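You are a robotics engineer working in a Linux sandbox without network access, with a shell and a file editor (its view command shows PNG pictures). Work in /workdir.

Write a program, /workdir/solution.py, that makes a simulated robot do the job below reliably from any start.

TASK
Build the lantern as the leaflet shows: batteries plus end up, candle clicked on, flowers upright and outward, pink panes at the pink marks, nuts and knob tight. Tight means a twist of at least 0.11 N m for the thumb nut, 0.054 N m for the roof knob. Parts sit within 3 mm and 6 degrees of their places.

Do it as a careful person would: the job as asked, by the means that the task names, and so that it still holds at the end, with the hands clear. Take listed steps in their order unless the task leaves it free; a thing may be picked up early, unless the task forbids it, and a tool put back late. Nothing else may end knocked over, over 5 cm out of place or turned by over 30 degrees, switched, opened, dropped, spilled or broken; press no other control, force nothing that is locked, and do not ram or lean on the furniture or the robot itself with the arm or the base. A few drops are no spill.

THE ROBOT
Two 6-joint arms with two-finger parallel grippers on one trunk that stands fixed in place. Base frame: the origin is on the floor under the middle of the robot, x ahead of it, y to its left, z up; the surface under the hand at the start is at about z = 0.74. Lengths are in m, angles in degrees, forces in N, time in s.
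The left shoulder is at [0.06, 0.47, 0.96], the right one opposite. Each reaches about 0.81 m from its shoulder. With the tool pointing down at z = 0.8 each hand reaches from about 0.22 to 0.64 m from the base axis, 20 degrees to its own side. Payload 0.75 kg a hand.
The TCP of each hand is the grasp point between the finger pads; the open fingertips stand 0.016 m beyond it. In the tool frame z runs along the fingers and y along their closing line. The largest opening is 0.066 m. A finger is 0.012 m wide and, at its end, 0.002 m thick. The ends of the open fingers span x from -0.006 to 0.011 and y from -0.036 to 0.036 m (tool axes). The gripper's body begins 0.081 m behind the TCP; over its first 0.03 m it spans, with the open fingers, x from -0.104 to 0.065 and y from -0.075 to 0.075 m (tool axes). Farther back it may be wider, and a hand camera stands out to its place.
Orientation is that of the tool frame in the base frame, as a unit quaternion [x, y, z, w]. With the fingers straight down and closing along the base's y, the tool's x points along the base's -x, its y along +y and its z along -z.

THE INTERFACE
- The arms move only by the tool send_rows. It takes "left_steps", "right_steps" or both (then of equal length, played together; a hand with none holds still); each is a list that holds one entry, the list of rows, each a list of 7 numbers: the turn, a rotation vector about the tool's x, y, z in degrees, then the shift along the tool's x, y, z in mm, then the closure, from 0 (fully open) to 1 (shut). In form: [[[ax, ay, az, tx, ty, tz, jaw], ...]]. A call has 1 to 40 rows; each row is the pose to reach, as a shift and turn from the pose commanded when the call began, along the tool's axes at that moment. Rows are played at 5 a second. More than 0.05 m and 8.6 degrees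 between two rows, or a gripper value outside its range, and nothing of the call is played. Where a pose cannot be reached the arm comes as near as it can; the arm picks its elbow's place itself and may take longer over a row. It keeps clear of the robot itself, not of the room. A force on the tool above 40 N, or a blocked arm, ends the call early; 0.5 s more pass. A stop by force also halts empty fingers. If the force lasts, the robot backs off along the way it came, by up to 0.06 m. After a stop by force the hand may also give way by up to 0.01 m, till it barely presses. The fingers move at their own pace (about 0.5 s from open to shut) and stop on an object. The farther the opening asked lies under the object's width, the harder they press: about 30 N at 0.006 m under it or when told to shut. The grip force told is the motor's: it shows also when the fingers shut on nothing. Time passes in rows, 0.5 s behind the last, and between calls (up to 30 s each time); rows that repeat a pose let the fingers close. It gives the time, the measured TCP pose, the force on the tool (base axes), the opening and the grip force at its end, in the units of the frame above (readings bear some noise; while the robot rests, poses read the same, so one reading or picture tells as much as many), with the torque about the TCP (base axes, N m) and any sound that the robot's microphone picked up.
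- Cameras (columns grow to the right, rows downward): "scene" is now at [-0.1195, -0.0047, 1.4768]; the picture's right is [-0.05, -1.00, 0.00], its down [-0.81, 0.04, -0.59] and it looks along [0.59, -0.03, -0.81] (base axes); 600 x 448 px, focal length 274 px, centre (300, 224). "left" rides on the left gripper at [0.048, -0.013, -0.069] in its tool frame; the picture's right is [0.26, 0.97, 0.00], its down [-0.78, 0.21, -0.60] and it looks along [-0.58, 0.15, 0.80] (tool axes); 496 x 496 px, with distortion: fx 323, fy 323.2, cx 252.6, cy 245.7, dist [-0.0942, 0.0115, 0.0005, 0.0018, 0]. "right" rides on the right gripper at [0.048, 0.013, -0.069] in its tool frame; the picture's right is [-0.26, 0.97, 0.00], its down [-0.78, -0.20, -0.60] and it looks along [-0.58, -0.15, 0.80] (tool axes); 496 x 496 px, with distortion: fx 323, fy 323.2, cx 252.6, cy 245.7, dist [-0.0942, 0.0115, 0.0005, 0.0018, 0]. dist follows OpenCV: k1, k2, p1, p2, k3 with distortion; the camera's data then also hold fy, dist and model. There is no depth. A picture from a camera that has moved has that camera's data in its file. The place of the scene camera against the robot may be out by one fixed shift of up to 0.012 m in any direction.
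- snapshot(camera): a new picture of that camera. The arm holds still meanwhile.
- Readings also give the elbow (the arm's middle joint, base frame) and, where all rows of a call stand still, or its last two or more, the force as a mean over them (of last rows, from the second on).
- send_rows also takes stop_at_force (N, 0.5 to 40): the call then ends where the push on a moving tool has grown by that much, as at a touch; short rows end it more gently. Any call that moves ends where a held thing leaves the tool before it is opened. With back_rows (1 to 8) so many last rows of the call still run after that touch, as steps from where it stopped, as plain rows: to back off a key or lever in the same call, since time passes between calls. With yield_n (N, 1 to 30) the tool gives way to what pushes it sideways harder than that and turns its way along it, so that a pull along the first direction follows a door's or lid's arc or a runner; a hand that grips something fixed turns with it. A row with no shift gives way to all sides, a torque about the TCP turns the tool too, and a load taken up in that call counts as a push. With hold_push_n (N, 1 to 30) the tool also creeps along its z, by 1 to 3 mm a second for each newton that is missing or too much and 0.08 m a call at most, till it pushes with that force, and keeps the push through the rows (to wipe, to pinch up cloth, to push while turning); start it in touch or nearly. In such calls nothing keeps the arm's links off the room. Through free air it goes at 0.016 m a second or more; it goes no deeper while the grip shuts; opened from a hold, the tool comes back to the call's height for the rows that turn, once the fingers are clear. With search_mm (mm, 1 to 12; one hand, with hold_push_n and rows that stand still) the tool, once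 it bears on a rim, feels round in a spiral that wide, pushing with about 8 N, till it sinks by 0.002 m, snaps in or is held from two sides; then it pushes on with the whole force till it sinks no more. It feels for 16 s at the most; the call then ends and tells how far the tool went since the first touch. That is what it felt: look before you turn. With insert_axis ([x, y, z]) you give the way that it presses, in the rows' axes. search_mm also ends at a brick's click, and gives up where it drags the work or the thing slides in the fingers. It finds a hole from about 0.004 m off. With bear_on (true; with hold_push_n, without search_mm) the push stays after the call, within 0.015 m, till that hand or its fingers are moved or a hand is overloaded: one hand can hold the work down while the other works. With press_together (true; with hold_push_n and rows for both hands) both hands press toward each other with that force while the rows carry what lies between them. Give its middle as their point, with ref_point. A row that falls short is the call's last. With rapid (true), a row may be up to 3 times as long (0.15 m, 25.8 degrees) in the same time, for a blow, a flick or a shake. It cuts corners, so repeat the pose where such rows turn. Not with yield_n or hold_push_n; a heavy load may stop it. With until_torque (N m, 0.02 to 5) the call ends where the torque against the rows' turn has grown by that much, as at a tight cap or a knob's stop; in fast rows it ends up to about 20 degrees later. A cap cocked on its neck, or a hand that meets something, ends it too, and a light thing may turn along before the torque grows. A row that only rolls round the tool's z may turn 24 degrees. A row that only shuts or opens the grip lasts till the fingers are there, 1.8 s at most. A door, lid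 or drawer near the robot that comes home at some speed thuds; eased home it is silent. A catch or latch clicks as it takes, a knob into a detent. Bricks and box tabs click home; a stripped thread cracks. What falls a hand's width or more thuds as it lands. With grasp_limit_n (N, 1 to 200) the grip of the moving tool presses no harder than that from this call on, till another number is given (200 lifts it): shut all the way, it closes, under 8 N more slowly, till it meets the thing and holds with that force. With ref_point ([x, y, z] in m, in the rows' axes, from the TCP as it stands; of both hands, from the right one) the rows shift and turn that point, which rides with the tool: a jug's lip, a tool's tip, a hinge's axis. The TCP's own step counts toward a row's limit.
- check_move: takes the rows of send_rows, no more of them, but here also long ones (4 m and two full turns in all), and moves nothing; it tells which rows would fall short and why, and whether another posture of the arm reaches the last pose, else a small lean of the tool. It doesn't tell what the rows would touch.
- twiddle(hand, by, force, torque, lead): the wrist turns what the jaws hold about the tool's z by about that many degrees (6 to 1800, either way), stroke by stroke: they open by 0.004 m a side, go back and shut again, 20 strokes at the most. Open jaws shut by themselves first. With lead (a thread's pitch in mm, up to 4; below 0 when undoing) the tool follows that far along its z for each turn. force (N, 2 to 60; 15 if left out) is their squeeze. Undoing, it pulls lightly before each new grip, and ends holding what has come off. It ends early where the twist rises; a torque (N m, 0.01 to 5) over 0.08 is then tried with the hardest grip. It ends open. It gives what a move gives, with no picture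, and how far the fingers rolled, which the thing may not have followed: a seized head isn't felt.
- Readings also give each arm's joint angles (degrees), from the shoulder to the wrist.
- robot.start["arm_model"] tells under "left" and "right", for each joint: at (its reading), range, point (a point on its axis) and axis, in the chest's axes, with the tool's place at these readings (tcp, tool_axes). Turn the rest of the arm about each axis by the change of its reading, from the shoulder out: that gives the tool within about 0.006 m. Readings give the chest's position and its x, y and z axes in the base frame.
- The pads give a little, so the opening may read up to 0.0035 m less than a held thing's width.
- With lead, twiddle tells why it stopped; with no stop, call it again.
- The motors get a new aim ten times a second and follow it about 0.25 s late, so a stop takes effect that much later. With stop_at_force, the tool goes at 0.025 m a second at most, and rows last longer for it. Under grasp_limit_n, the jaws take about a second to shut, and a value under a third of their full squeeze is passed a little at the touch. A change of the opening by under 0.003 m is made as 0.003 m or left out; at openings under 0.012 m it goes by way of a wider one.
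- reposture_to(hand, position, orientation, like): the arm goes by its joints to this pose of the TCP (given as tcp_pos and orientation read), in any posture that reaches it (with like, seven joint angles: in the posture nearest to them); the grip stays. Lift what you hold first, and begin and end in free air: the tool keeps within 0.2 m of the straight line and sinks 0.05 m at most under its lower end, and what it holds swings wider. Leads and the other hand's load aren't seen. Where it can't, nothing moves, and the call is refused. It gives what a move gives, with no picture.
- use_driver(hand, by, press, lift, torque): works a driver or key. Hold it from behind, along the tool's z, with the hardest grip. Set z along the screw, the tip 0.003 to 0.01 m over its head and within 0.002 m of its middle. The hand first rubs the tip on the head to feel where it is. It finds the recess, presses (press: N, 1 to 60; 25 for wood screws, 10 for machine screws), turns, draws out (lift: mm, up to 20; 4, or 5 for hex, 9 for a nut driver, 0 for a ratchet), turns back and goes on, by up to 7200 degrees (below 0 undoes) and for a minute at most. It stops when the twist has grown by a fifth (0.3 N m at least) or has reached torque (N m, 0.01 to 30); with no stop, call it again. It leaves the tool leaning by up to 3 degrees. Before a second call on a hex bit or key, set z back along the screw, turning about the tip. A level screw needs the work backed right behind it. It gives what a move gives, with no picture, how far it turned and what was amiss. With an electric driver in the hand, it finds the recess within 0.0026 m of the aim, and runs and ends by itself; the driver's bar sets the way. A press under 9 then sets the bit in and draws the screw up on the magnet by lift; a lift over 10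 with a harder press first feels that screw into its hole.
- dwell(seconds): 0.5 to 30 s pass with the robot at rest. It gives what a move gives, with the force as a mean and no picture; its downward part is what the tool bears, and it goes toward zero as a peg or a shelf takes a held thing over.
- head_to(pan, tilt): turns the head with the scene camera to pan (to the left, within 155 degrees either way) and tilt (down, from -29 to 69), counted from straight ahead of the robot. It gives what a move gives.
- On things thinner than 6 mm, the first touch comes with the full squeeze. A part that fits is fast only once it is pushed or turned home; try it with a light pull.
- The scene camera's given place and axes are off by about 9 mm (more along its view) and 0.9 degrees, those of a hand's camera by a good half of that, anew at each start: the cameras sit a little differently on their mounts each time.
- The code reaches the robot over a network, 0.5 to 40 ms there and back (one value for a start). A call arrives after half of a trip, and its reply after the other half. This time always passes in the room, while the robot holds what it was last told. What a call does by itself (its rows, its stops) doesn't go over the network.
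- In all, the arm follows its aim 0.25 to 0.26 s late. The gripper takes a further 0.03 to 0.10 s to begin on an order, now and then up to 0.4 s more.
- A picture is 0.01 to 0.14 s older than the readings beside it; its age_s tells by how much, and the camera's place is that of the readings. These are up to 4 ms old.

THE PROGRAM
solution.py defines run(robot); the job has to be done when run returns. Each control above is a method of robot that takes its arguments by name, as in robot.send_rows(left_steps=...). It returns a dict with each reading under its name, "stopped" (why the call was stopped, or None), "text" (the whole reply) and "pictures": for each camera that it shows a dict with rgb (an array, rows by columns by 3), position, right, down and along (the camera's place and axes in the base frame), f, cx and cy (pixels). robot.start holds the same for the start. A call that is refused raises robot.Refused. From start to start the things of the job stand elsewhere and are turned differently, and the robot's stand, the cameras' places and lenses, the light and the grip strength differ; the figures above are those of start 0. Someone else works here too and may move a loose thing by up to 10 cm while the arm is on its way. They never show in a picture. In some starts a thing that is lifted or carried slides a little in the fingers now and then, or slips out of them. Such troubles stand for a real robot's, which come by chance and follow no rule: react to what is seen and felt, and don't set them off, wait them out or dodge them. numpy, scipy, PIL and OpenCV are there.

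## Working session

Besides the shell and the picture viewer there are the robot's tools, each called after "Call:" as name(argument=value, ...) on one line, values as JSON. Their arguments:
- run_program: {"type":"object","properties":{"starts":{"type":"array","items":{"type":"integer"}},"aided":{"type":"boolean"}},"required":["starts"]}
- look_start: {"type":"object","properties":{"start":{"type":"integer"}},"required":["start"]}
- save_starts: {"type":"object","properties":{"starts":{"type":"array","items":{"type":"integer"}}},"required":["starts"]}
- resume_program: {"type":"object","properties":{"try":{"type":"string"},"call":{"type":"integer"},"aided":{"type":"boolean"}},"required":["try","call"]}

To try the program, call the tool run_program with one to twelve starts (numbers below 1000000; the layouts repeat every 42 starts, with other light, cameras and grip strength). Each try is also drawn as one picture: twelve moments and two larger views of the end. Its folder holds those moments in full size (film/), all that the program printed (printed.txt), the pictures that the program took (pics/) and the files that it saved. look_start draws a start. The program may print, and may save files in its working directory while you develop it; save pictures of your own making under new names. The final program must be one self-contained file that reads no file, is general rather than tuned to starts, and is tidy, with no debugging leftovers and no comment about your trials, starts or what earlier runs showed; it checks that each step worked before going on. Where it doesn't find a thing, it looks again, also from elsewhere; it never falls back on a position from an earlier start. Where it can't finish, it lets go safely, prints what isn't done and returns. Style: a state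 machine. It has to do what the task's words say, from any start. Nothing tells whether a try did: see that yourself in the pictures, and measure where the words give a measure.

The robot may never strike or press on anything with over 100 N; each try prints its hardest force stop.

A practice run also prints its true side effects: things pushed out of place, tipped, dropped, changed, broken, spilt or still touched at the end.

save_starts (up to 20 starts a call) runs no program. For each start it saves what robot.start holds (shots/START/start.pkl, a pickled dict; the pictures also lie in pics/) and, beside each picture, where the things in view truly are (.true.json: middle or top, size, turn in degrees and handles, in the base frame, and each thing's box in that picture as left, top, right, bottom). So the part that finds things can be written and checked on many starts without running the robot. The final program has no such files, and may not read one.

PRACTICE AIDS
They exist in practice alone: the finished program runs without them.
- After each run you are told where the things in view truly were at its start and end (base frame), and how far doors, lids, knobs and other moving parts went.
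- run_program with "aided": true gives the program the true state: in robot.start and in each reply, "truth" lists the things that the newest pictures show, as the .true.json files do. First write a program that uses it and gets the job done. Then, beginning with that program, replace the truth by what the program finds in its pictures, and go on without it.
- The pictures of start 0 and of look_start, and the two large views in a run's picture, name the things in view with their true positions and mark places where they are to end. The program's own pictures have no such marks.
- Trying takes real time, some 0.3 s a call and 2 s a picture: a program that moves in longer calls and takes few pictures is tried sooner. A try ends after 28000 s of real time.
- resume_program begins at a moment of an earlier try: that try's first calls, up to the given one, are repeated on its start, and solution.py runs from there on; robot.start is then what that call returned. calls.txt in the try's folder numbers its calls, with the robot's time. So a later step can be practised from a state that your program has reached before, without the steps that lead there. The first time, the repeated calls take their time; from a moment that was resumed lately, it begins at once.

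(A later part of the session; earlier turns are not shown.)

```bash
cd /workdir; wc -l src/*.py; cat dev/ed.py
```

```text
   154 src/s00_head.py
    98 src/s10_kinematics.py
   142 src/s20_shape.py
   282 src/s25_parts.py
   262 src/s30_vision.py
   215 src/s50_arm.py
   169 src/s55_cell.py
   189 src/s57_eyes.py
   258 src/s58_find.py
   361 src/s60_plan.py
   388 src/s70_skills.py
   258 src/s80_job.py
  2776 total
def sub(f,a,b):
    f='/workdir/src/'+f; s=open(f).read(); assert s.count(a)==1,(f,a,s.count(a)); open(f,'w').write(s.replace(a,b))
def between(f,a,z,b):
    f='/workdir/src/'+f; s=open(f).read(); i=s.index(a); j=s.index(z,i); open(f,'w').write(s[:i]+b+s[j:])
```

```bash
cd /workdir; cat src/s70_skills.py
```

```text
from s60_plan import *


# ---------------------------------------------------------------- handling parts

def swept(arm, opening, tools):
    """The room that an arm needs along some poses of its tool, as things."""
    forearms = arm.cal.forearm(arm.cal.joints(np.array(tools)[::2]))
    return [(gripper_shape(arm.hand, opening), T) for T in tools] + [(FOREARM_SHAPE, T) for T in forearms]


class Skills:
    """Picking, passing on and putting down parts, each checked by the readings and the cameras."""

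    def __init__(self, cell, eyes, planner):
        self.cell, self.eyes, self.planner = cell, eyes, planner

    def reach_for(self, stance):
        """Brings the open hand to where it waits in front of a part."""
        self.cell.open_hand(stance.arm, stance.opening)
        self.cell.go(stance.arm, stance.arm.cal.joints(shifted(stance.tool, 45 * stance.way)))

    def approach(self, stance, tool):
        """Brings the open hand from where it waits round the part."""
        arm, near = stance.arm, shifted(tool, 14 * stance.way)
        arm.way_out = stance.opening, 45 * stance.way
        if arm.glide(near, 6.0, free=True):
            raise Trouble("the hand was stopped on its way to a part")
        tool_aim = shifted(tool, arm.settle(near, PAD, 1.5, 3.0, 2) * 0.5)
        arm.glide(tool_aim, 3.0)
        for _ in range(3):
            miss = arm.miss(tool, PAD)
            if length(miss) < 2:
                break
            tool_aim = shifted(tool_aim, -0.7 * np.clip(miss, -4, 4))
            arm.glide(tool_aim, 3.0)
        note("  approach miss", arm.miss(tool, PAD))

    def grasp(self, part, stance, T):
        """Shuts the hand on a part that is at T."""
        arm = stance.arm
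        arm.shut()
        note("  gap", arm.gap, "of", stance.width)
        if not -5 < arm.gap - stance.width < 2 or arm.gap < 0.3:
            raise Trouble(f"missed the {part.kind.name}")
        grip, nominal = inverse(arm.tool) @ T, inverse(stance.tool) @ stance.part_pose
        pinch = apply(inverse(nominal), PAD)
        R = turn_onto(grip[:3, :3] @ nominal[1, :3], np.array([0, 1.0, 0])) @ grip[:3, :3]
        arm.held, arm.width, arm.grip = part, stance.width, pose(apply(grip, pinch) * (1, 0, 1) - R @ pinch, R)
        arm.way_out = stance.opening, 32 * UP

    def withdraw(self, arm):
        """Takes a hand out of a tight place, opened first unless it holds a part."""
        if arm.way_out:
            (opening, shift), arm.way_out = arm.way_out, None
            if not arm.held:
                arm.open_to(opening)
            arm.glide(shifted(arm.cal.tool(arm.aim), shift), 5.5, free=True, partly=True)

    def feel(self, arm, pictures=()):
        """Finds how the held part sits in the fingers, by the hand's own camera and any other pictures; returns all these."""
        pictures = [self.eyes.look(arm), *[p for p in pictures if p]]
        prior = arm.tool @ arm.grip
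        J = lever(prior[:3, 3] - apply(arm.tool, PAD)) @ turned(arm.tool[:3, :3])
        best = None
        for slide, swing, keep in ((2, 4, 3), (6, 12, 8)):
            if not best or min([best.share, *best.shares]) < 0.48:
                match = self.eyes.measure(arm.held, pictures, prior, J @ spread((slide, 0.6, slide), (1.5, swing, 1.5)) @ J.T, keep)
                best = match if not best or match.share > best.share + 0.04 else best
        note("  in hand", best.shares, show(np.linalg.solve(J, offset(best.pose, prior))), "wide" * (best is match and slide > 2), [{k[0]: v and int(100 * v) for k, v in p.shares.items()} for p in pictures], show(offset(self.cell.base.pose, np.eye(4)))[[0, 1, 5]])
        if best.share > 0.35:
            arm.grip = inverse(arm.tool) @ best.pose
        return pictures

    def pick(self, part, stance, lift, trusted):
        """Takes a part and lifts it straight up; unless its place is trusted, the hand's camera must see it there first."""
        arm = stance.arm
        self.reach_for(stance)
        match = self.eyes.measure(part, [self.eyes.look(arm)], part.pose, spread((1.5, 1.5, 0.5), (1, 1, 1.5)))
        note("  before grasp", match.share, match.count, show(offset(match.pose, part.pose)))
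        if match.share < 0.35 and not trusted:
            return False
        moved = match.pose @ inverse(part.pose) if match.share > 0.45 else np.eye(4)
        part.pose = moved @ part.pose
        self.approach(stance, moved @ stance.tool)
        self.grasp(part, stance, moved @ stance.part_pose)
        arm.way_out = stance.opening, lift * UP
        self.withdraw(arm)
        self.feel(arm)
        return True

    def hand_over(self, part, q, stance):
        cell, taker = self.cell, stance.arm
        giver = taker.partner
        cell.park(taker)
        cell.go(giver, q)
        grip = inverse(stance.part_pose) @ stance.tool
        taker.open_to(stance.opening)
        cell.go(taker, taker.cal.joints(giver.tool @ giver.grip @ grip @ pose((0, 0, -50))))
        self.feel(giver, [self.eyes.look(taker)])
        self.approach(stance, giver.tool @ giver.grip @ grip)
        self.grasp(part, stance, giver.tool @ giver.grip)
        giver.held, giver.way_out, taker.way_out = None, (giver.width + 12, -50 * giver.tool[:3, 2]), None
        self.withdraw(giver)
        self.feel(taker, [self.eyes.look(giver)])

    def set_down(self, stance):
        """Stands the held part on a free place."""
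        arm, T = stance.arm, stance.part_pose
        self.cell.go(arm, arm.cal.joints(shifted(stance.tool, 30 * UP)))
        self.feel(arm)
        arm.way_out = stance.opening, 32 * UP
        self.align(arm, T, np.zeros(3), [6])
        arm.glide(shifted(T, -4 * UP) @ inverse(arm.grip), 2.0)
        self.release(stance).pose = T

    def present(self, goal, stance, above):
        """Brings the held part over its seat and the other camera beside it; returns that camera's picture, or None."""
        cell, arm = self.cell, stance.arm
        top = goal.drop + goal.rise
        cell.go(arm, arm.cal.joints(above(top)))
        mouth = goal.pose[:3, 3] + goal.depth * UP
        marks = apply(shifted(goal.pose, goal.depth * UP), np.vstack([goal.kind.foot, goal.kind.foot + 14 * UP]))
        if goal.parent.kind is not STAND:
            marks = np.vstack([marks, self.eyes.base_marks()])
        way = [above(h) for h in np.linspace(top, goal.drop - 4, 4)]
        way.append(shifted(way[-1], 45 * stance.way))
        postures, reserved = arm.cal.joints(np.array(way)), swept(arm, stance.opening, way)
        side = self.eyes.watch(arm.partner, mouth - 0.2 * (mouth[2] - 60) * UP, marks, 30,
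                               [(mouth - arm.cal.camera(arm.q)[:3, 3]) * (1, 1, 0)], [arm.held], reserved=reserved)
        if side and arm.reaches(postures):
            return side
        cell.park(arm.partner)
        return None

    def seek(self, arm, target, point, aside, sunk=3.0, weights=np.diag([1, 1, 0])):
        """Lowers a point of the held part into the mouth that it has reached at target(0), dragging it over the rim if need be."""
        for drag in range(4):
            arm.glide(shifted(target(aside), -(sunk + 3) * UP) @ inverse(arm.grip), 1.0 if drag else 2.0)
            miss = apply(arm.tool @ arm.grip, point) - apply(target(0 * aside), point)
            note("  entered", miss)
            if miss[2] < -sunk:
                return aside
            miss = weights @ miss
            aside = aside - unit(miss) * (length(miss) + 1.0 + 0.4 * drag)
        return None

    def align(self, arm, T, point, heights):
        """Comes down over the pose T by stages, centring a point of the held part; returns the correction needed."""
        aside = np.zeros(3)
        for h in heights:
            tool = shifted(T, h * UP) @ inverse(arm.grip)
            arm.glide(shifted(tool, 0.5 * aside), 3.0, free=not aside.any())
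            aside = arm.settle(tool, apply(arm.grip, point), 0.8 if h == heights[-1] else 1.3, 3.0, correction=0.5 * aside) * (1, 1, 0)
            note("  hover miss", arm.miss(tool, apply(arm.grip, point)), aside)
        return aside

    def enter(self, arm, goal, mouth):
        aside = self.align(arm, mouth, np.zeros(3), [4])
        return self.seek(arm, lambda d: shifted(mouth, d), np.zeros(3), aside, min(3.0, goal.depth / 2, goal.depth - goal.drop)) is not None

    def enter_grooves(self, arm, mouth, side, span):
        """A pane goes in with one corner first, is pushed to the bottom of that groove, and then gets the other corner in."""
        first, second = np.array([0, -side * span / 2, 0]), np.array([0, side * span / 2, 0])
        normal, along = mouth[:3, 0], side * mouth[:3, 1]
        weights = np.outer(normal, normal) + 0.3 * np.outer(along, along)
        leaning = shifted(mouth @ about(first, rot_x(side * 6 * DEG)), 1.5 * along)
        aside = self.align(arm, leaning, first, [16, 4])
        aside = self.seek(arm, lambda d: shifted(leaning, d), first, aside, 3.0, weights)
        if aside is None:
            return False
        arm.glide(shifted(leaning, aside - 4 * along - 6 * UP) @ inverse(arm.grip), 1.5)
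        level = shifted(mouth @ about(second, rot_x(side * 2 * DEG)), aside - 2 * along)

        def swung(d):
            return shifted(level @ about(first, rot_z(-side * (d @ normal) / span)), (d @ along) * along)

        return self.seek(arm, swung, second, np.zeros(3), 3.0, weights) is not None

    def enter_thread(self, arm, goal, mouth, cameras):
        """The knob hardly sinks as it catches its thread, but from then on the roof comes along when it is lifted a little."""
        self.enter(arm, goal, mouth)
        arm.relax()
        roof, down, start = goal.parent, arm.cal.tool(arm.aim), arm.tool[2, 3]

        def height():
            return self.eyes.measure(roof, [self.eyes.look(a) for a in cameras], roof.pose, spread((1, 1, 2.5), 1.5)).pose[2, 3]

        before = height()
        for rise in np.arange(2, 12, 1.5):
            if arm.tool[2, 3] - start < 2.2:
                arm.glide(shifted(down, rise * UP), 1.5)
        note("  lift test", arm.tool[2, 3] - start, height() - before)
        caught = height() - before > 1.0
        arm.glide(shifted(down, -3 * UP), 1.5)
        return caught

    def lower(self, arm, above, start, end):
        """Takes the held part down its seat by stages; returns whether it came to the end without sticking."""
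        for h in np.linspace(start, end - 4, int((start - end + 4) / 18) + 2)[1:] if start > end - 4 else ():
            arm.glide(above(h), 5.0)
            miss = arm.miss(above(max(h, end)), arm.grip[:3, 3])
            note("  down", h, miss)
            if miss[2] > (3.2 if h < 0 and arm.held.kind is not CANDLE else 6):
                return False
        return True

    def place(self, part, goal, stance):
        """Brings the held part into its seat, as deep as the fingers may go."""
        eyes, arm = self.eyes, stance.arm
        variant = inverse(shifted(goal.pose, goal.drop * UP)) @ stance.part_pose

        def above(h):
            return shifted(goal.pose @ variant, h * UP) @ inverse(arm.grip)

        side = self.present(goal, stance, above)
        for attempt in range(4):
            pictures = self.feel(arm, [side])
            if eyes.base_lost:
                raise Trouble("the base is not where it was")
            if goal.parent.kind is STAND:
                goal.parent.pose = eyes.measure(goal.parent, pictures, goal.parent.pose, spread((1.2, 1.2, 0.5), 0.3)).pose
                note("  stand", show(offset(goal.parent.pose, np.eye(4))))
            arm.way_out = stance.opening, (goal.rise + 6) * UP
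            mouth = above(goal.depth) @ arm.grip
            if goal.kind is KNOB:
                entered = self.enter_thread(arm, goal, mouth, [arm.partner, arm] if side else [arm])
            elif goal.kind in PANES:
                entered = self.enter_grooves(arm, mouth, (-1) ** attempt, 70 if goal.parent.kind is STAND else 87)
            else:
                entered = self.enter(arm, goal, mouth)
            eyes.disturb(1.0)
            if entered and goal.kind in PANES:
                arm.glide(above(goal.depth - 14), 2.0)
                self.feel(arm, [side and eyes.look(arm.partner)])
                entered = apply(arm.tool @ arm.grip, goal.kind.foot)[:, 2].max() < mouth[2, 3] - 4
            if entered and self.lower(arm, above, goal.depth - 6, goal.drop):
                break
            arm.glide(above(goal.drop + goal.rise - 2), 4.0)
            arm.way_out = None
            side = side and eyes.look(arm.partner)
        else:
            raise Trouble(f"the {part.kind.name} does not go in")
        eyes.disturb()

    def click(self, arm):
        """Presses the held part straight down, harder and harder, until it is heard to snap home."""
        arm.heard = ""
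        point, q = (arm.tool @ arm.grip)[:3, 3], arm.q.copy()
        arm.aim = q
        for force in (8, 14, 20, 25, 30, 35, 40):
            arm.play([q] * 2, strain=arm.strain(point, force))
            note("  press", force, (arm.tool @ arm.grip)[:3, 3] - point, arm.force)
            if "snap" in arm.heard:
                break
        self.eyes.disturb(3.0)
        return "snap" in arm.heard

    def release(self, stance):
        """Lets go of the held part where it is, and returns it."""
        arm, part = stance.arm, stance.arm.held
        arm.relax()
        part.pose, arm.held, arm.way_out = arm.tool @ arm.grip, None, (stance.opening, 45 * stance.way)
        self.withdraw(arm)
        return part

    def slide(self, stance, home):
        """Draws the lantern over the mat to a place, by a grip on its frame."""
        arm, eyes, before = stance.arm, self.eyes, self.cell.base.pose
        self.reach_for(stance)
        eyes.look(arm)
        self.approach(stance, self.cell.base.pose @ inverse(before) @ stance.tool)
        arm.shut()
        held = inverse(arm.tool) @ self.cell.base.pose
        arm.glide(pose(home) @ inverse(held), 3.0, partly=True)
        arm.relax()
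        eyes.move_base(offset(arm.tool @ held, self.cell.base.pose)[[0, 1, 5]])
        eyes.disturb(4.0)
        self.withdraw(arm)
        eyes.look(arm)
        note("  slid", home, show(offset(self.cell.base.pose, np.eye(4)))[[0, 1, 5]])

    def gauge(self, part, goal, arms):
        """Finds a nut or knob on its thread; returns how high it stands over its seat."""
        self.eyes.disturb(1.5)
        pictures = [self.eyes.look(arm) for arm in arms]
        prior = pose(np.r_[goal.pose[:2, 3], part.pose[2, 3]])
        match = self.eyes.measure(part, pictures, prior, spread((1.0, 1.0, 1.5), 1))
        if match.share < 0.3:
            raise Trouble(f"the {part.kind.name} is not to be seen on its thread")
        part.pose = pose(match.pose[:3, 3])
        return part.pose[2, 3] - goal.pose[2, 3]

    def swing(self, arm, postures, press=0.0):
        """Turns the hand through postures, pressing down with a force."""
        if arm.play(postures, strain=arm.strain(apply(arm.tool, PAD), press)):
            raise Trouble("the turning hand was stopped")

    def regrip(self, stroke, centre, start, end, force):
        """Swings the open hand back from one share of the stroke to another and grips with the force.

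        Returns how far the open hand came to rest beside its aim.
        """
        arm = stroke.arm
        arm.open_to(stroke.width + 11)
        self.swing(arm, stroke.postures(centre + 0.5 * UP, start, end))
        miss = arm.miss(stroke.tools(centre, start, end)[-1], PAD) * (1, 1, 0)
        if force:
            arm.shut(force)
            if abs(arm.gap - stroke.width) > 4:
                raise Trouble("the turning hand missed its grip")
        return miss

    def run_down(self, part, goal, stroke, cameras):
        """Turns a nut or knob with a light grip until it is just over its seat; long strokes on a seated one would drag the lantern.

        The swinging hand also makes the lantern creep, so it pulls against the creep that has been seen, and toward home.
        """
        arm, heights = stroke.arm, [self.gauge(part, goal, cameras)]
        aside, pull, turn = np.zeros(3), np.zeros(3), 150 * DEG
        while heights[-1] > 0.6 and (len(heights) < 4 or heights[-4] - heights[-1] > 0.25):
            strokes = min(turn, (heights[-1] - 0.3) / THREAD_PITCH * 2 * np.pi) / stroke.angle
            count, centre = int(strokes + 0.8) or 1, part.pose[:3, 3]
            start = max(0.0, 1 - strokes / count)
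            for _ in range(count):
                aside = at_most(aside - 0.5 * (self.regrip(stroke, centre + aside, 1, start, 12) + aside), 4)
                self.swing(arm, stroke.postures(centre + pull + 0.5 * UP, start, 1, 1.5))
            arm.open_to(stroke.width + 11)
            heights.append(self.gauge(part, goal, cameras))
            creep, homeward = ((v * (1, 1, 0)) for v in (part.pose[:3, 3] - centre, self.cell.home - self.cell.base.pose[:3, 3]))
            pull = at_most(0.9 * pull - 0.7 * creep + at_most(0.2 * (homeward - at_most(homeward, 5)), 1.5), 8)
            turn = (300 if length(creep) < 3 else 150) * DEG
            note("  height", heights[-1], "creep", creep[:2], "pull", pull[:2], "aside", aside[:2], show(offset(self.cell.base.pose, np.eye(4)))[[0, 1, 5]])
        if heights[-1] > 1.5:
            raise Trouble(f"the {part.kind.name} does not run down its thread")

    def twists(self, stroke, centre, shares, press=0.0):
        """Turns on step by step; returns the twist after each, as the mean of what the last joint and the whole arm feel."""
        arm, found = stroke.arm, []
        for start, end in zip(shares, shares[1:]):
            if not found or (found[-1] < 0.4 and min(([0] + found)[-3:]) < 0.23):
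                self.swing(arm, stroke.postures(centre, start, end)[1:], press)
                about_axis = arm.torque + np.cross(arm.tool[:3, 3] - centre, arm.force) / 1000
                found.append((arm.torque @ arm.tool[:3, 2] / arm.tool[2, 2] + about_axis[2]) / 2)
        if press:
            self.swing(arm, [arm.aim])
        return np.array(found), shares[len(found)]

    def tighten(self, part, goal, stroke, cameras):
        """Turns with the hardest grip, in small steps, until the twist has been well over what is needed.

        The roof lies loose in the frame, so the knob is pressed down to keep the roof from turning along.
        """
        needed, press = (0.054, 13.0) if part.kind is KNOB else (0.11, 0.0)
        arm, peaks = stroke.arm, []
        shares = 0.5 + np.arange(-5, 6) * min(0.1, 4.4 * DEG / stroke.angle)
        self.regrip(stroke, part.pose[:3, 3], 1, shares[0], 0)
        idle, share = self.twists(stroke, part.pose[:3, 3], shares[::2])
        while len(peaks) < 12 and not (len(peaks) > 1 and min(peaks[-2:]) > needed + 0.03):
            self.regrip(stroke, part.pose[:3, 3], share, shares[0], 200)
            twists, share = self.twists(stroke, part.pose[:3, 3], shares, press)
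            twists = np.r_[0, twists - np.median(idle)]
            peaks.append(np.minimum(twists[1:], twists[:-1]).max())
            arm.open_to(stroke.width + 11)
            height = self.gauge(part, goal, cameras)
            note("  twist", twists, "idle", idle, "height", height, show(offset(self.cell.base.pose, np.eye(4)))[[0, 1, 5]])
        if max(peaks) < needed or height > 1.5:
            raise Trouble(f"the {part.kind.name} does not get tight")

    def screw(self, part, goal, stroke):
        """Runs a nut or knob down its thread and tightens it, while the other hand's camera watches."""
        cell, arm, centre = self.cell, stroke.arm, part.pose[:3, 3]
        note("  stroke", arm.hand, stroke.first / DEG, stroke.angle / DEG, angle_between(stroke.grip[:3, 2], -UP) / DEG)
        tool = stroke.tools(centre)[-1]
        cell.open_hand(arm, stroke.width + 11)
        cell.go(arm, arm.cal.joints(shifted(tool, 14 * UP - 12 * tool[:3, 2])))
        marks = np.vstack([apply(part.pose, ring(0, 0, 6, 11, 8)), self.eyes.base_marks()])
        side = self.eyes.watch(arm.partner, centre - 30 * UP, marks, 15, seen_through=[part], reserved=swept(arm, 40, stroke.tools(centre)[::2]))
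        if not side or not arm.reaches(stroke.postures(centre, 1, 0)):
            cell.park(arm.partner)
            side = None
        cameras = [arm.partner, arm] if side else [arm]
        self.gauge(part, goal, cameras)
        arm.way_out = stroke.width + 11, 26 * UP
        arm.glide(stroke.tools(part.pose[:3, 3])[-1], 3.0, free=True)
        self.run_down(part, goal, stroke, cameras)
        self.tighten(part, goal, stroke, cameras)
        self.withdraw(arm)
```

```bash
cd /workdir; cat src/s80_job.py
```

```text
from s70_skills import *


# ---------------------------------------------------------------- the job, as a state machine

def leaflet_steps(cell):
    """The goals in the leaflet's order; of like parts, those farthest from the robot come first."""
    base, (holder,), (frame,), (roof,) = cell.base, cell.loose(HOLDER), cell.loose(FRAME), cell.loose(ROOF)
    sides = [pose(R=rot_z(k * np.pi / 2)) @ pose((-50, 0, DECK)) for k in range(4)]
    return ([Goal(HOLDER, base, pose((0, 0, POCKET)), 6)]
            + [Goal(BATTERY, holder, pose((0, y, 9.4)), 36.4, drops=(24,)) for y in (-BORE, BORE)]
            + [Goal(CANDLE, holder, pose((0, 0, 9.3)), 36.5, hover=26)]
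            + [Goal(POST, base, pose((x, y, POCKET)), ROD_TOP - POCKET) for x, y in RODS]
            + [Goal(PANES[k % 2], base, sides[k], 114, drops=(24, 36, 48), hover=24) for k in (2, 1, 3, 0)]
            + [Goal(FRAME, base, pose((0, 0, POCKET + 120)), 17)]
            + [Goal(NUT, base, pose((x, y, POCKET + 126)), 11.2, drops=(7,), play=11) for x, y in RODS]
            + [Goal(ROOF, frame, pose((0, 0, 0.4)), 5.6)]
            + [Goal(KNOB, roof, pose((0, 0, 46.4)), 7.6, drops=(6.4,), play=11)])


class Builder:
    """Each state is a method that does one step, checks it, and returns the next state; a Trouble leads to recover."""

    def __init__(self, robot):
        self.cell = Cell(robot)
        self.eyes, self.planner = Eyes(self.cell), Planner(self.cell)
        self.finder, self.skills = Finder(self.cell, self.eyes), Skills(self.cell, self.eyes, self.planner)
        self.goals = leaflet_steps(self.cell)
        self.part = self.move = self.last_seen = None
        self.pictures, self.passed_over = [], []
        self.troubles = self.regrips = 0
        self.ready = self.trusted = False

    def run(self, state):
        while state:
            note(f"[{self.cell.robot.n}]", state.__name__, self.part.kind.name if self.part else "")
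            try:
                state = state()
            except Exception as trouble:
                if not isinstance(trouble, Trouble): import traceback; traceback.print_exc(file=sys.stdout)
                self.troubles += 1
                print(f"Trouble: {trouble}")
                state = None if state == self.give_up else self.recover if self.troubles < 10 else self.give_up
        print("Not done: " + ", ".join(goal.kind.name for goal in self.goals) if self.goals else "The lantern is built.")

    @property
    def goal(self):
        return self.goals[0]

    def locate_kit(self):
        """With the arms out of the way, the scene camera shows where the kit and the leaflet are."""
        cell = self.cell
        for arm in cell.arms:
            arm.repose(cell.rest_posture(arm))
        for pan, tilt in ((0, 48), (-12, 55), (12, 42), (0, 62)):
            cell.arms[0].call("head_to", pan=pan, tilt=tilt)
            picture = cell.snapshot("scene")
            kit, found = find_kit(picture)
            if found:
                cell.lay_out(kit, find_leaflet(picture))
                return self.calibrate
        print("The kit is not to be seen.")
        return self.give_up

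    def calibrate(self):
        """Each hand's camera looks at the base from several sides, which tells where that arm truly is."""
        cell, eyes, target = self.cell, self.eyes, np.array([-30, 0, 30.0])
        cell.expect_anything(True)
        for arm in cell.arms:
            cell.park(arm.partner)
            lines = []
            for elevation in (70, 50, 40, 60, 75, 45, 65):
                picture = eyes.looks[arm.hand] < 3 and eyes.watch(arm, target, eyes.base_marks(), elevation, lines[-2:], distances=(280, 320))
                if picture:
                    note("  cal", arm.hand, {k: v and int(100 * v) for k, v in picture.shares.items()})
                    lines.append(target - picture.camera[:3, 3])
                    self.pictures += [picture.cut()] if eyes.looks[arm.hand] else []
            if eyes.looks[arm.hand] < 3:
                raise Trouble(f"the {arm.hand} camera does not make out the base")
        self.ready = True
        return self.search

    def search(self):
        """Looks for all parts whose place is unknown."""
        cell = self.cell
        self.finish()
        cell.expect_anything(True)
        self.finder.search(cell.lost(), self.last_seen, self.pictures)
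        cell.expect_anything(False)
        self.pictures, self.last_seen = [], None
        return self.choose

    def candidates(self):
        """The parts that would do for the next goal and whose place is known; one that is stuck in the seat must go first."""
        parts = [part for part in self.cell.loose(self.goal.kind) if part.pose is not None and self.goal.part in (None, part)]
        return [part for part in parts if self.over_seat(part.pose[:3, 3], 8)] or parts

    def choose(self):
        """Picks out the part for the next goal: the easiest to take, unless that one has given trouble."""
        if not self.goals:
            return self.finish
        parts = self.candidates()
        if not parts:
            raise Trouble(f"found no {self.goal.kind.name}")
        self.part = min(parts, key=lambda part: 4 * self.passed_over.count(part) + self.planner.effort(part)) if parts[1:] else parts[0]
        return self.plan if self.cell.holder(self.part) else self.inspect

    def inspect(self):
        before = self.part.middle
        pictures = self.finder.inspect(self.part)
        if self.part.pose is None:
            self.pictures, self.last_seen = pictures, before
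            raise Trouble(f"the {self.part.kind.name} is not where it was")
        self.trusted = self.trusted and length(self.part.middle - before) < 2.5
        return self.plan

    def plan(self):
        """Decides on the next move, or on errands that must come first."""
        part, goal = self.part, self.goal
        self.regrips += 1
        if self.regrips > 12:
            self.regrips = 0
            raise Trouble(f"gets no fit grip on the {part.kind.name}")
        if isinstance(goal, Errand):
            name, self.move = self.planner.errand_step(goal)
            return getattr(self, name)
        if part.kind in (HOLDER, BATTERY, CANDLE) and not self.cell.holder(part) and goal.detours < 3:
            self.goals[:0] = self.planner.errands(part)
            if self.goal is not goal:
                note("  errands", [errand.kind.name for errand in self.goals[:self.goals.index(goal)]])
                goal.detours += 1
                return self.choose
        name, self.move = self.planner.first_step(part, goal, self.lift())
        note("  chain", self.planner.chain[0], self.planner.chain[1][0], self.move.arm.hand if name != "hand_over" else "", goal.drop)
        return getattr(self, name)

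    def over_seat(self, point, within):
        return isinstance(self.goal, Goal) and length((point - self.goal.pose[:3, 3])[:2]) < within

    def lift(self):
        """How far the part has to rise to be free; one that is stuck in its seat has farther to go."""
        point = self.part.pose[:3, 3]
        return max(30.0, self.goal.pose[2, 3] + self.goal.depth + 10 - point[2]) if self.over_seat(point, 10) else 30.0

    def pick(self):
        self.planner.failed.append(self.move)
        self.trusted = not self.skills.pick(self.part, self.move, self.lift() + 2, self.trusted)
        self.planner.failed.pop()
        return self.inspect if self.trusted else self.plan

    def hand_over(self):
        self.skills.hand_over(self.part, *self.move)
        return self.plan

    def set_down(self):
        self.skills.set_down(self.move)
        if isinstance(self.goal, Errand):
            self.goal.done = True
        return self.inspect

    def place(self):
        self.planner.failed.append(self.move)
        self.goal.tried = True
        self.skills.place(self.part, self.goal, self.move)
        if self.part.kind is CANDLE and not self.skills.click(self.move.arm):
            raise Trouble("the candle does not click on")
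        self.skills.release(self.move)
        return self.verify

    def verify(self):
        """Checks that the part is in its seat, or on its thread."""
        part, goal = self.part, self.goal
        threaded = part.kind in (NUT, KNOB)
        part.pose = self.finder.check_seat(part, goal, 6.0 * threaded)
        if part.pose is None:
            self.last_seen = goal.pose[:3, 3]
            raise Trouble(f"the {part.kind.name} is not in its place")
        miss = offset(part.pose, goal.pose)
        note("  seated", show(miss), "base", show(offset(self.cell.base.pose, np.eye(4)))[[0, 1, 5]])
        if length(miss[:2]) > 2.6 or miss[2] > (8.5 if threaded else 3.0) or length(miss[3:]) > (12 if threaded else 5) * DEG:
            raise Trouble(f"the {part.kind.name} is not seated")
        part.pose, part.built = nudged(goal.pose, miss * (1, 1, threaded, 0, 0, 1)), goal.parent.kind is not STAND
        return self.screw if threaded else self.advance

    def screw(self):
        """Tightens the nut or knob; a lantern that stands too far off for good strokes is first drawn nearer."""
        cell, goal = self.cell, self.goal
        stroke, astray = self.planner.stroke(self.part, goal.pose[:3, 3]), offset(cell.base.pose, pose(cell.home))
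        cramped = not stroke or stroke.angle < 55 * DEG
        if goal.kind is NUT and goal.detours < 2 and (cramped or length(astray[:2]) > 22 or abs(astray[5]) > 14 * DEG):
            goal.detours += 1
            cell.home = self.planner.nearer_home() if cramped else cell.home
            return self.slide
        if not stroke:
            raise Trouble(f"found no way to turn the {self.part.kind.name}")
        self.skills.screw(self.part, goal, stroke)
        return self.advance

    def slide(self):
        frame = next(part for part in self.cell.parts if part.kind is FRAME)
        for _, _, stance in self.planner.takes(frame, 0.0)[:1]:
            self.skills.slide(stance, self.cell.home)
        return self.screw

    def advance(self):
        self.goals.pop(0)
        self.part, self.passed_over, self.planner.failed, self.troubles, self.regrips = None, [], [], 0, 0
        return self.choose

    def recover(self):
        """Frees the hands, and goes on from what they hold and what is known."""
        cell, part, fell_in = self.cell, self.part, False
        for arm in cell.arms:
            if arm.held and arm.empty:
                self.last_seen = apply(arm.tool @ arm.grip, arm.held.kind.middle)
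                fell_in = self.over_seat(self.last_seen, 25)
                arm.held.pose = None
                arm.held = None
            if arm.way_out:
                arm.relax()
                self.skills.withdraw(arm)
        if not self.ready:
            return self.calibrate if cell.leaflet else self.locate_kit
        if not self.goals:
            return self.finish
        if self.eyes.base_lost:
            self.finder.watch(60 * UP, ring(0, 0, DECK, 130, 16), 70, [], distances=(300,))
        if cell.holder(part):
            self.skills.feel(cell.holder(part))
            return self.plan
        if part and part.built:
            part.built = False
            return self.verify
        self.passed_over.append(part)
        tried = isinstance(self.goal, Goal) and self.goal.tried
        if part and part.pose is None and (fell_in or (tried and self.troubles % 3 == 2)):
            return self.verify
        return self.search if self.last_seen is not None or not self.candidates() else self.choose

    def give_up(self):
        """Puts down what is held, if there is a safe place for it, and clears the hands."""
        for arm in self.cell.arms:
            if arm.held and arm.empty:
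                arm.held = None
            self.skills.withdraw(arm)
        for arm in self.cell.arms:
            if arm.held:
                self.skills.set_down(self.planner.put_away(arm))
        return self.finish

    def finish(self):
        for arm in sorted(self.cell.arms, key=lambda arm: -self.cell.room(arm, arm.q[None], 100.0)[0]):
            self.cell.park(arm)


def run(robot):
    builder = Builder(robot)
    builder.run(builder.locate_kit)
```

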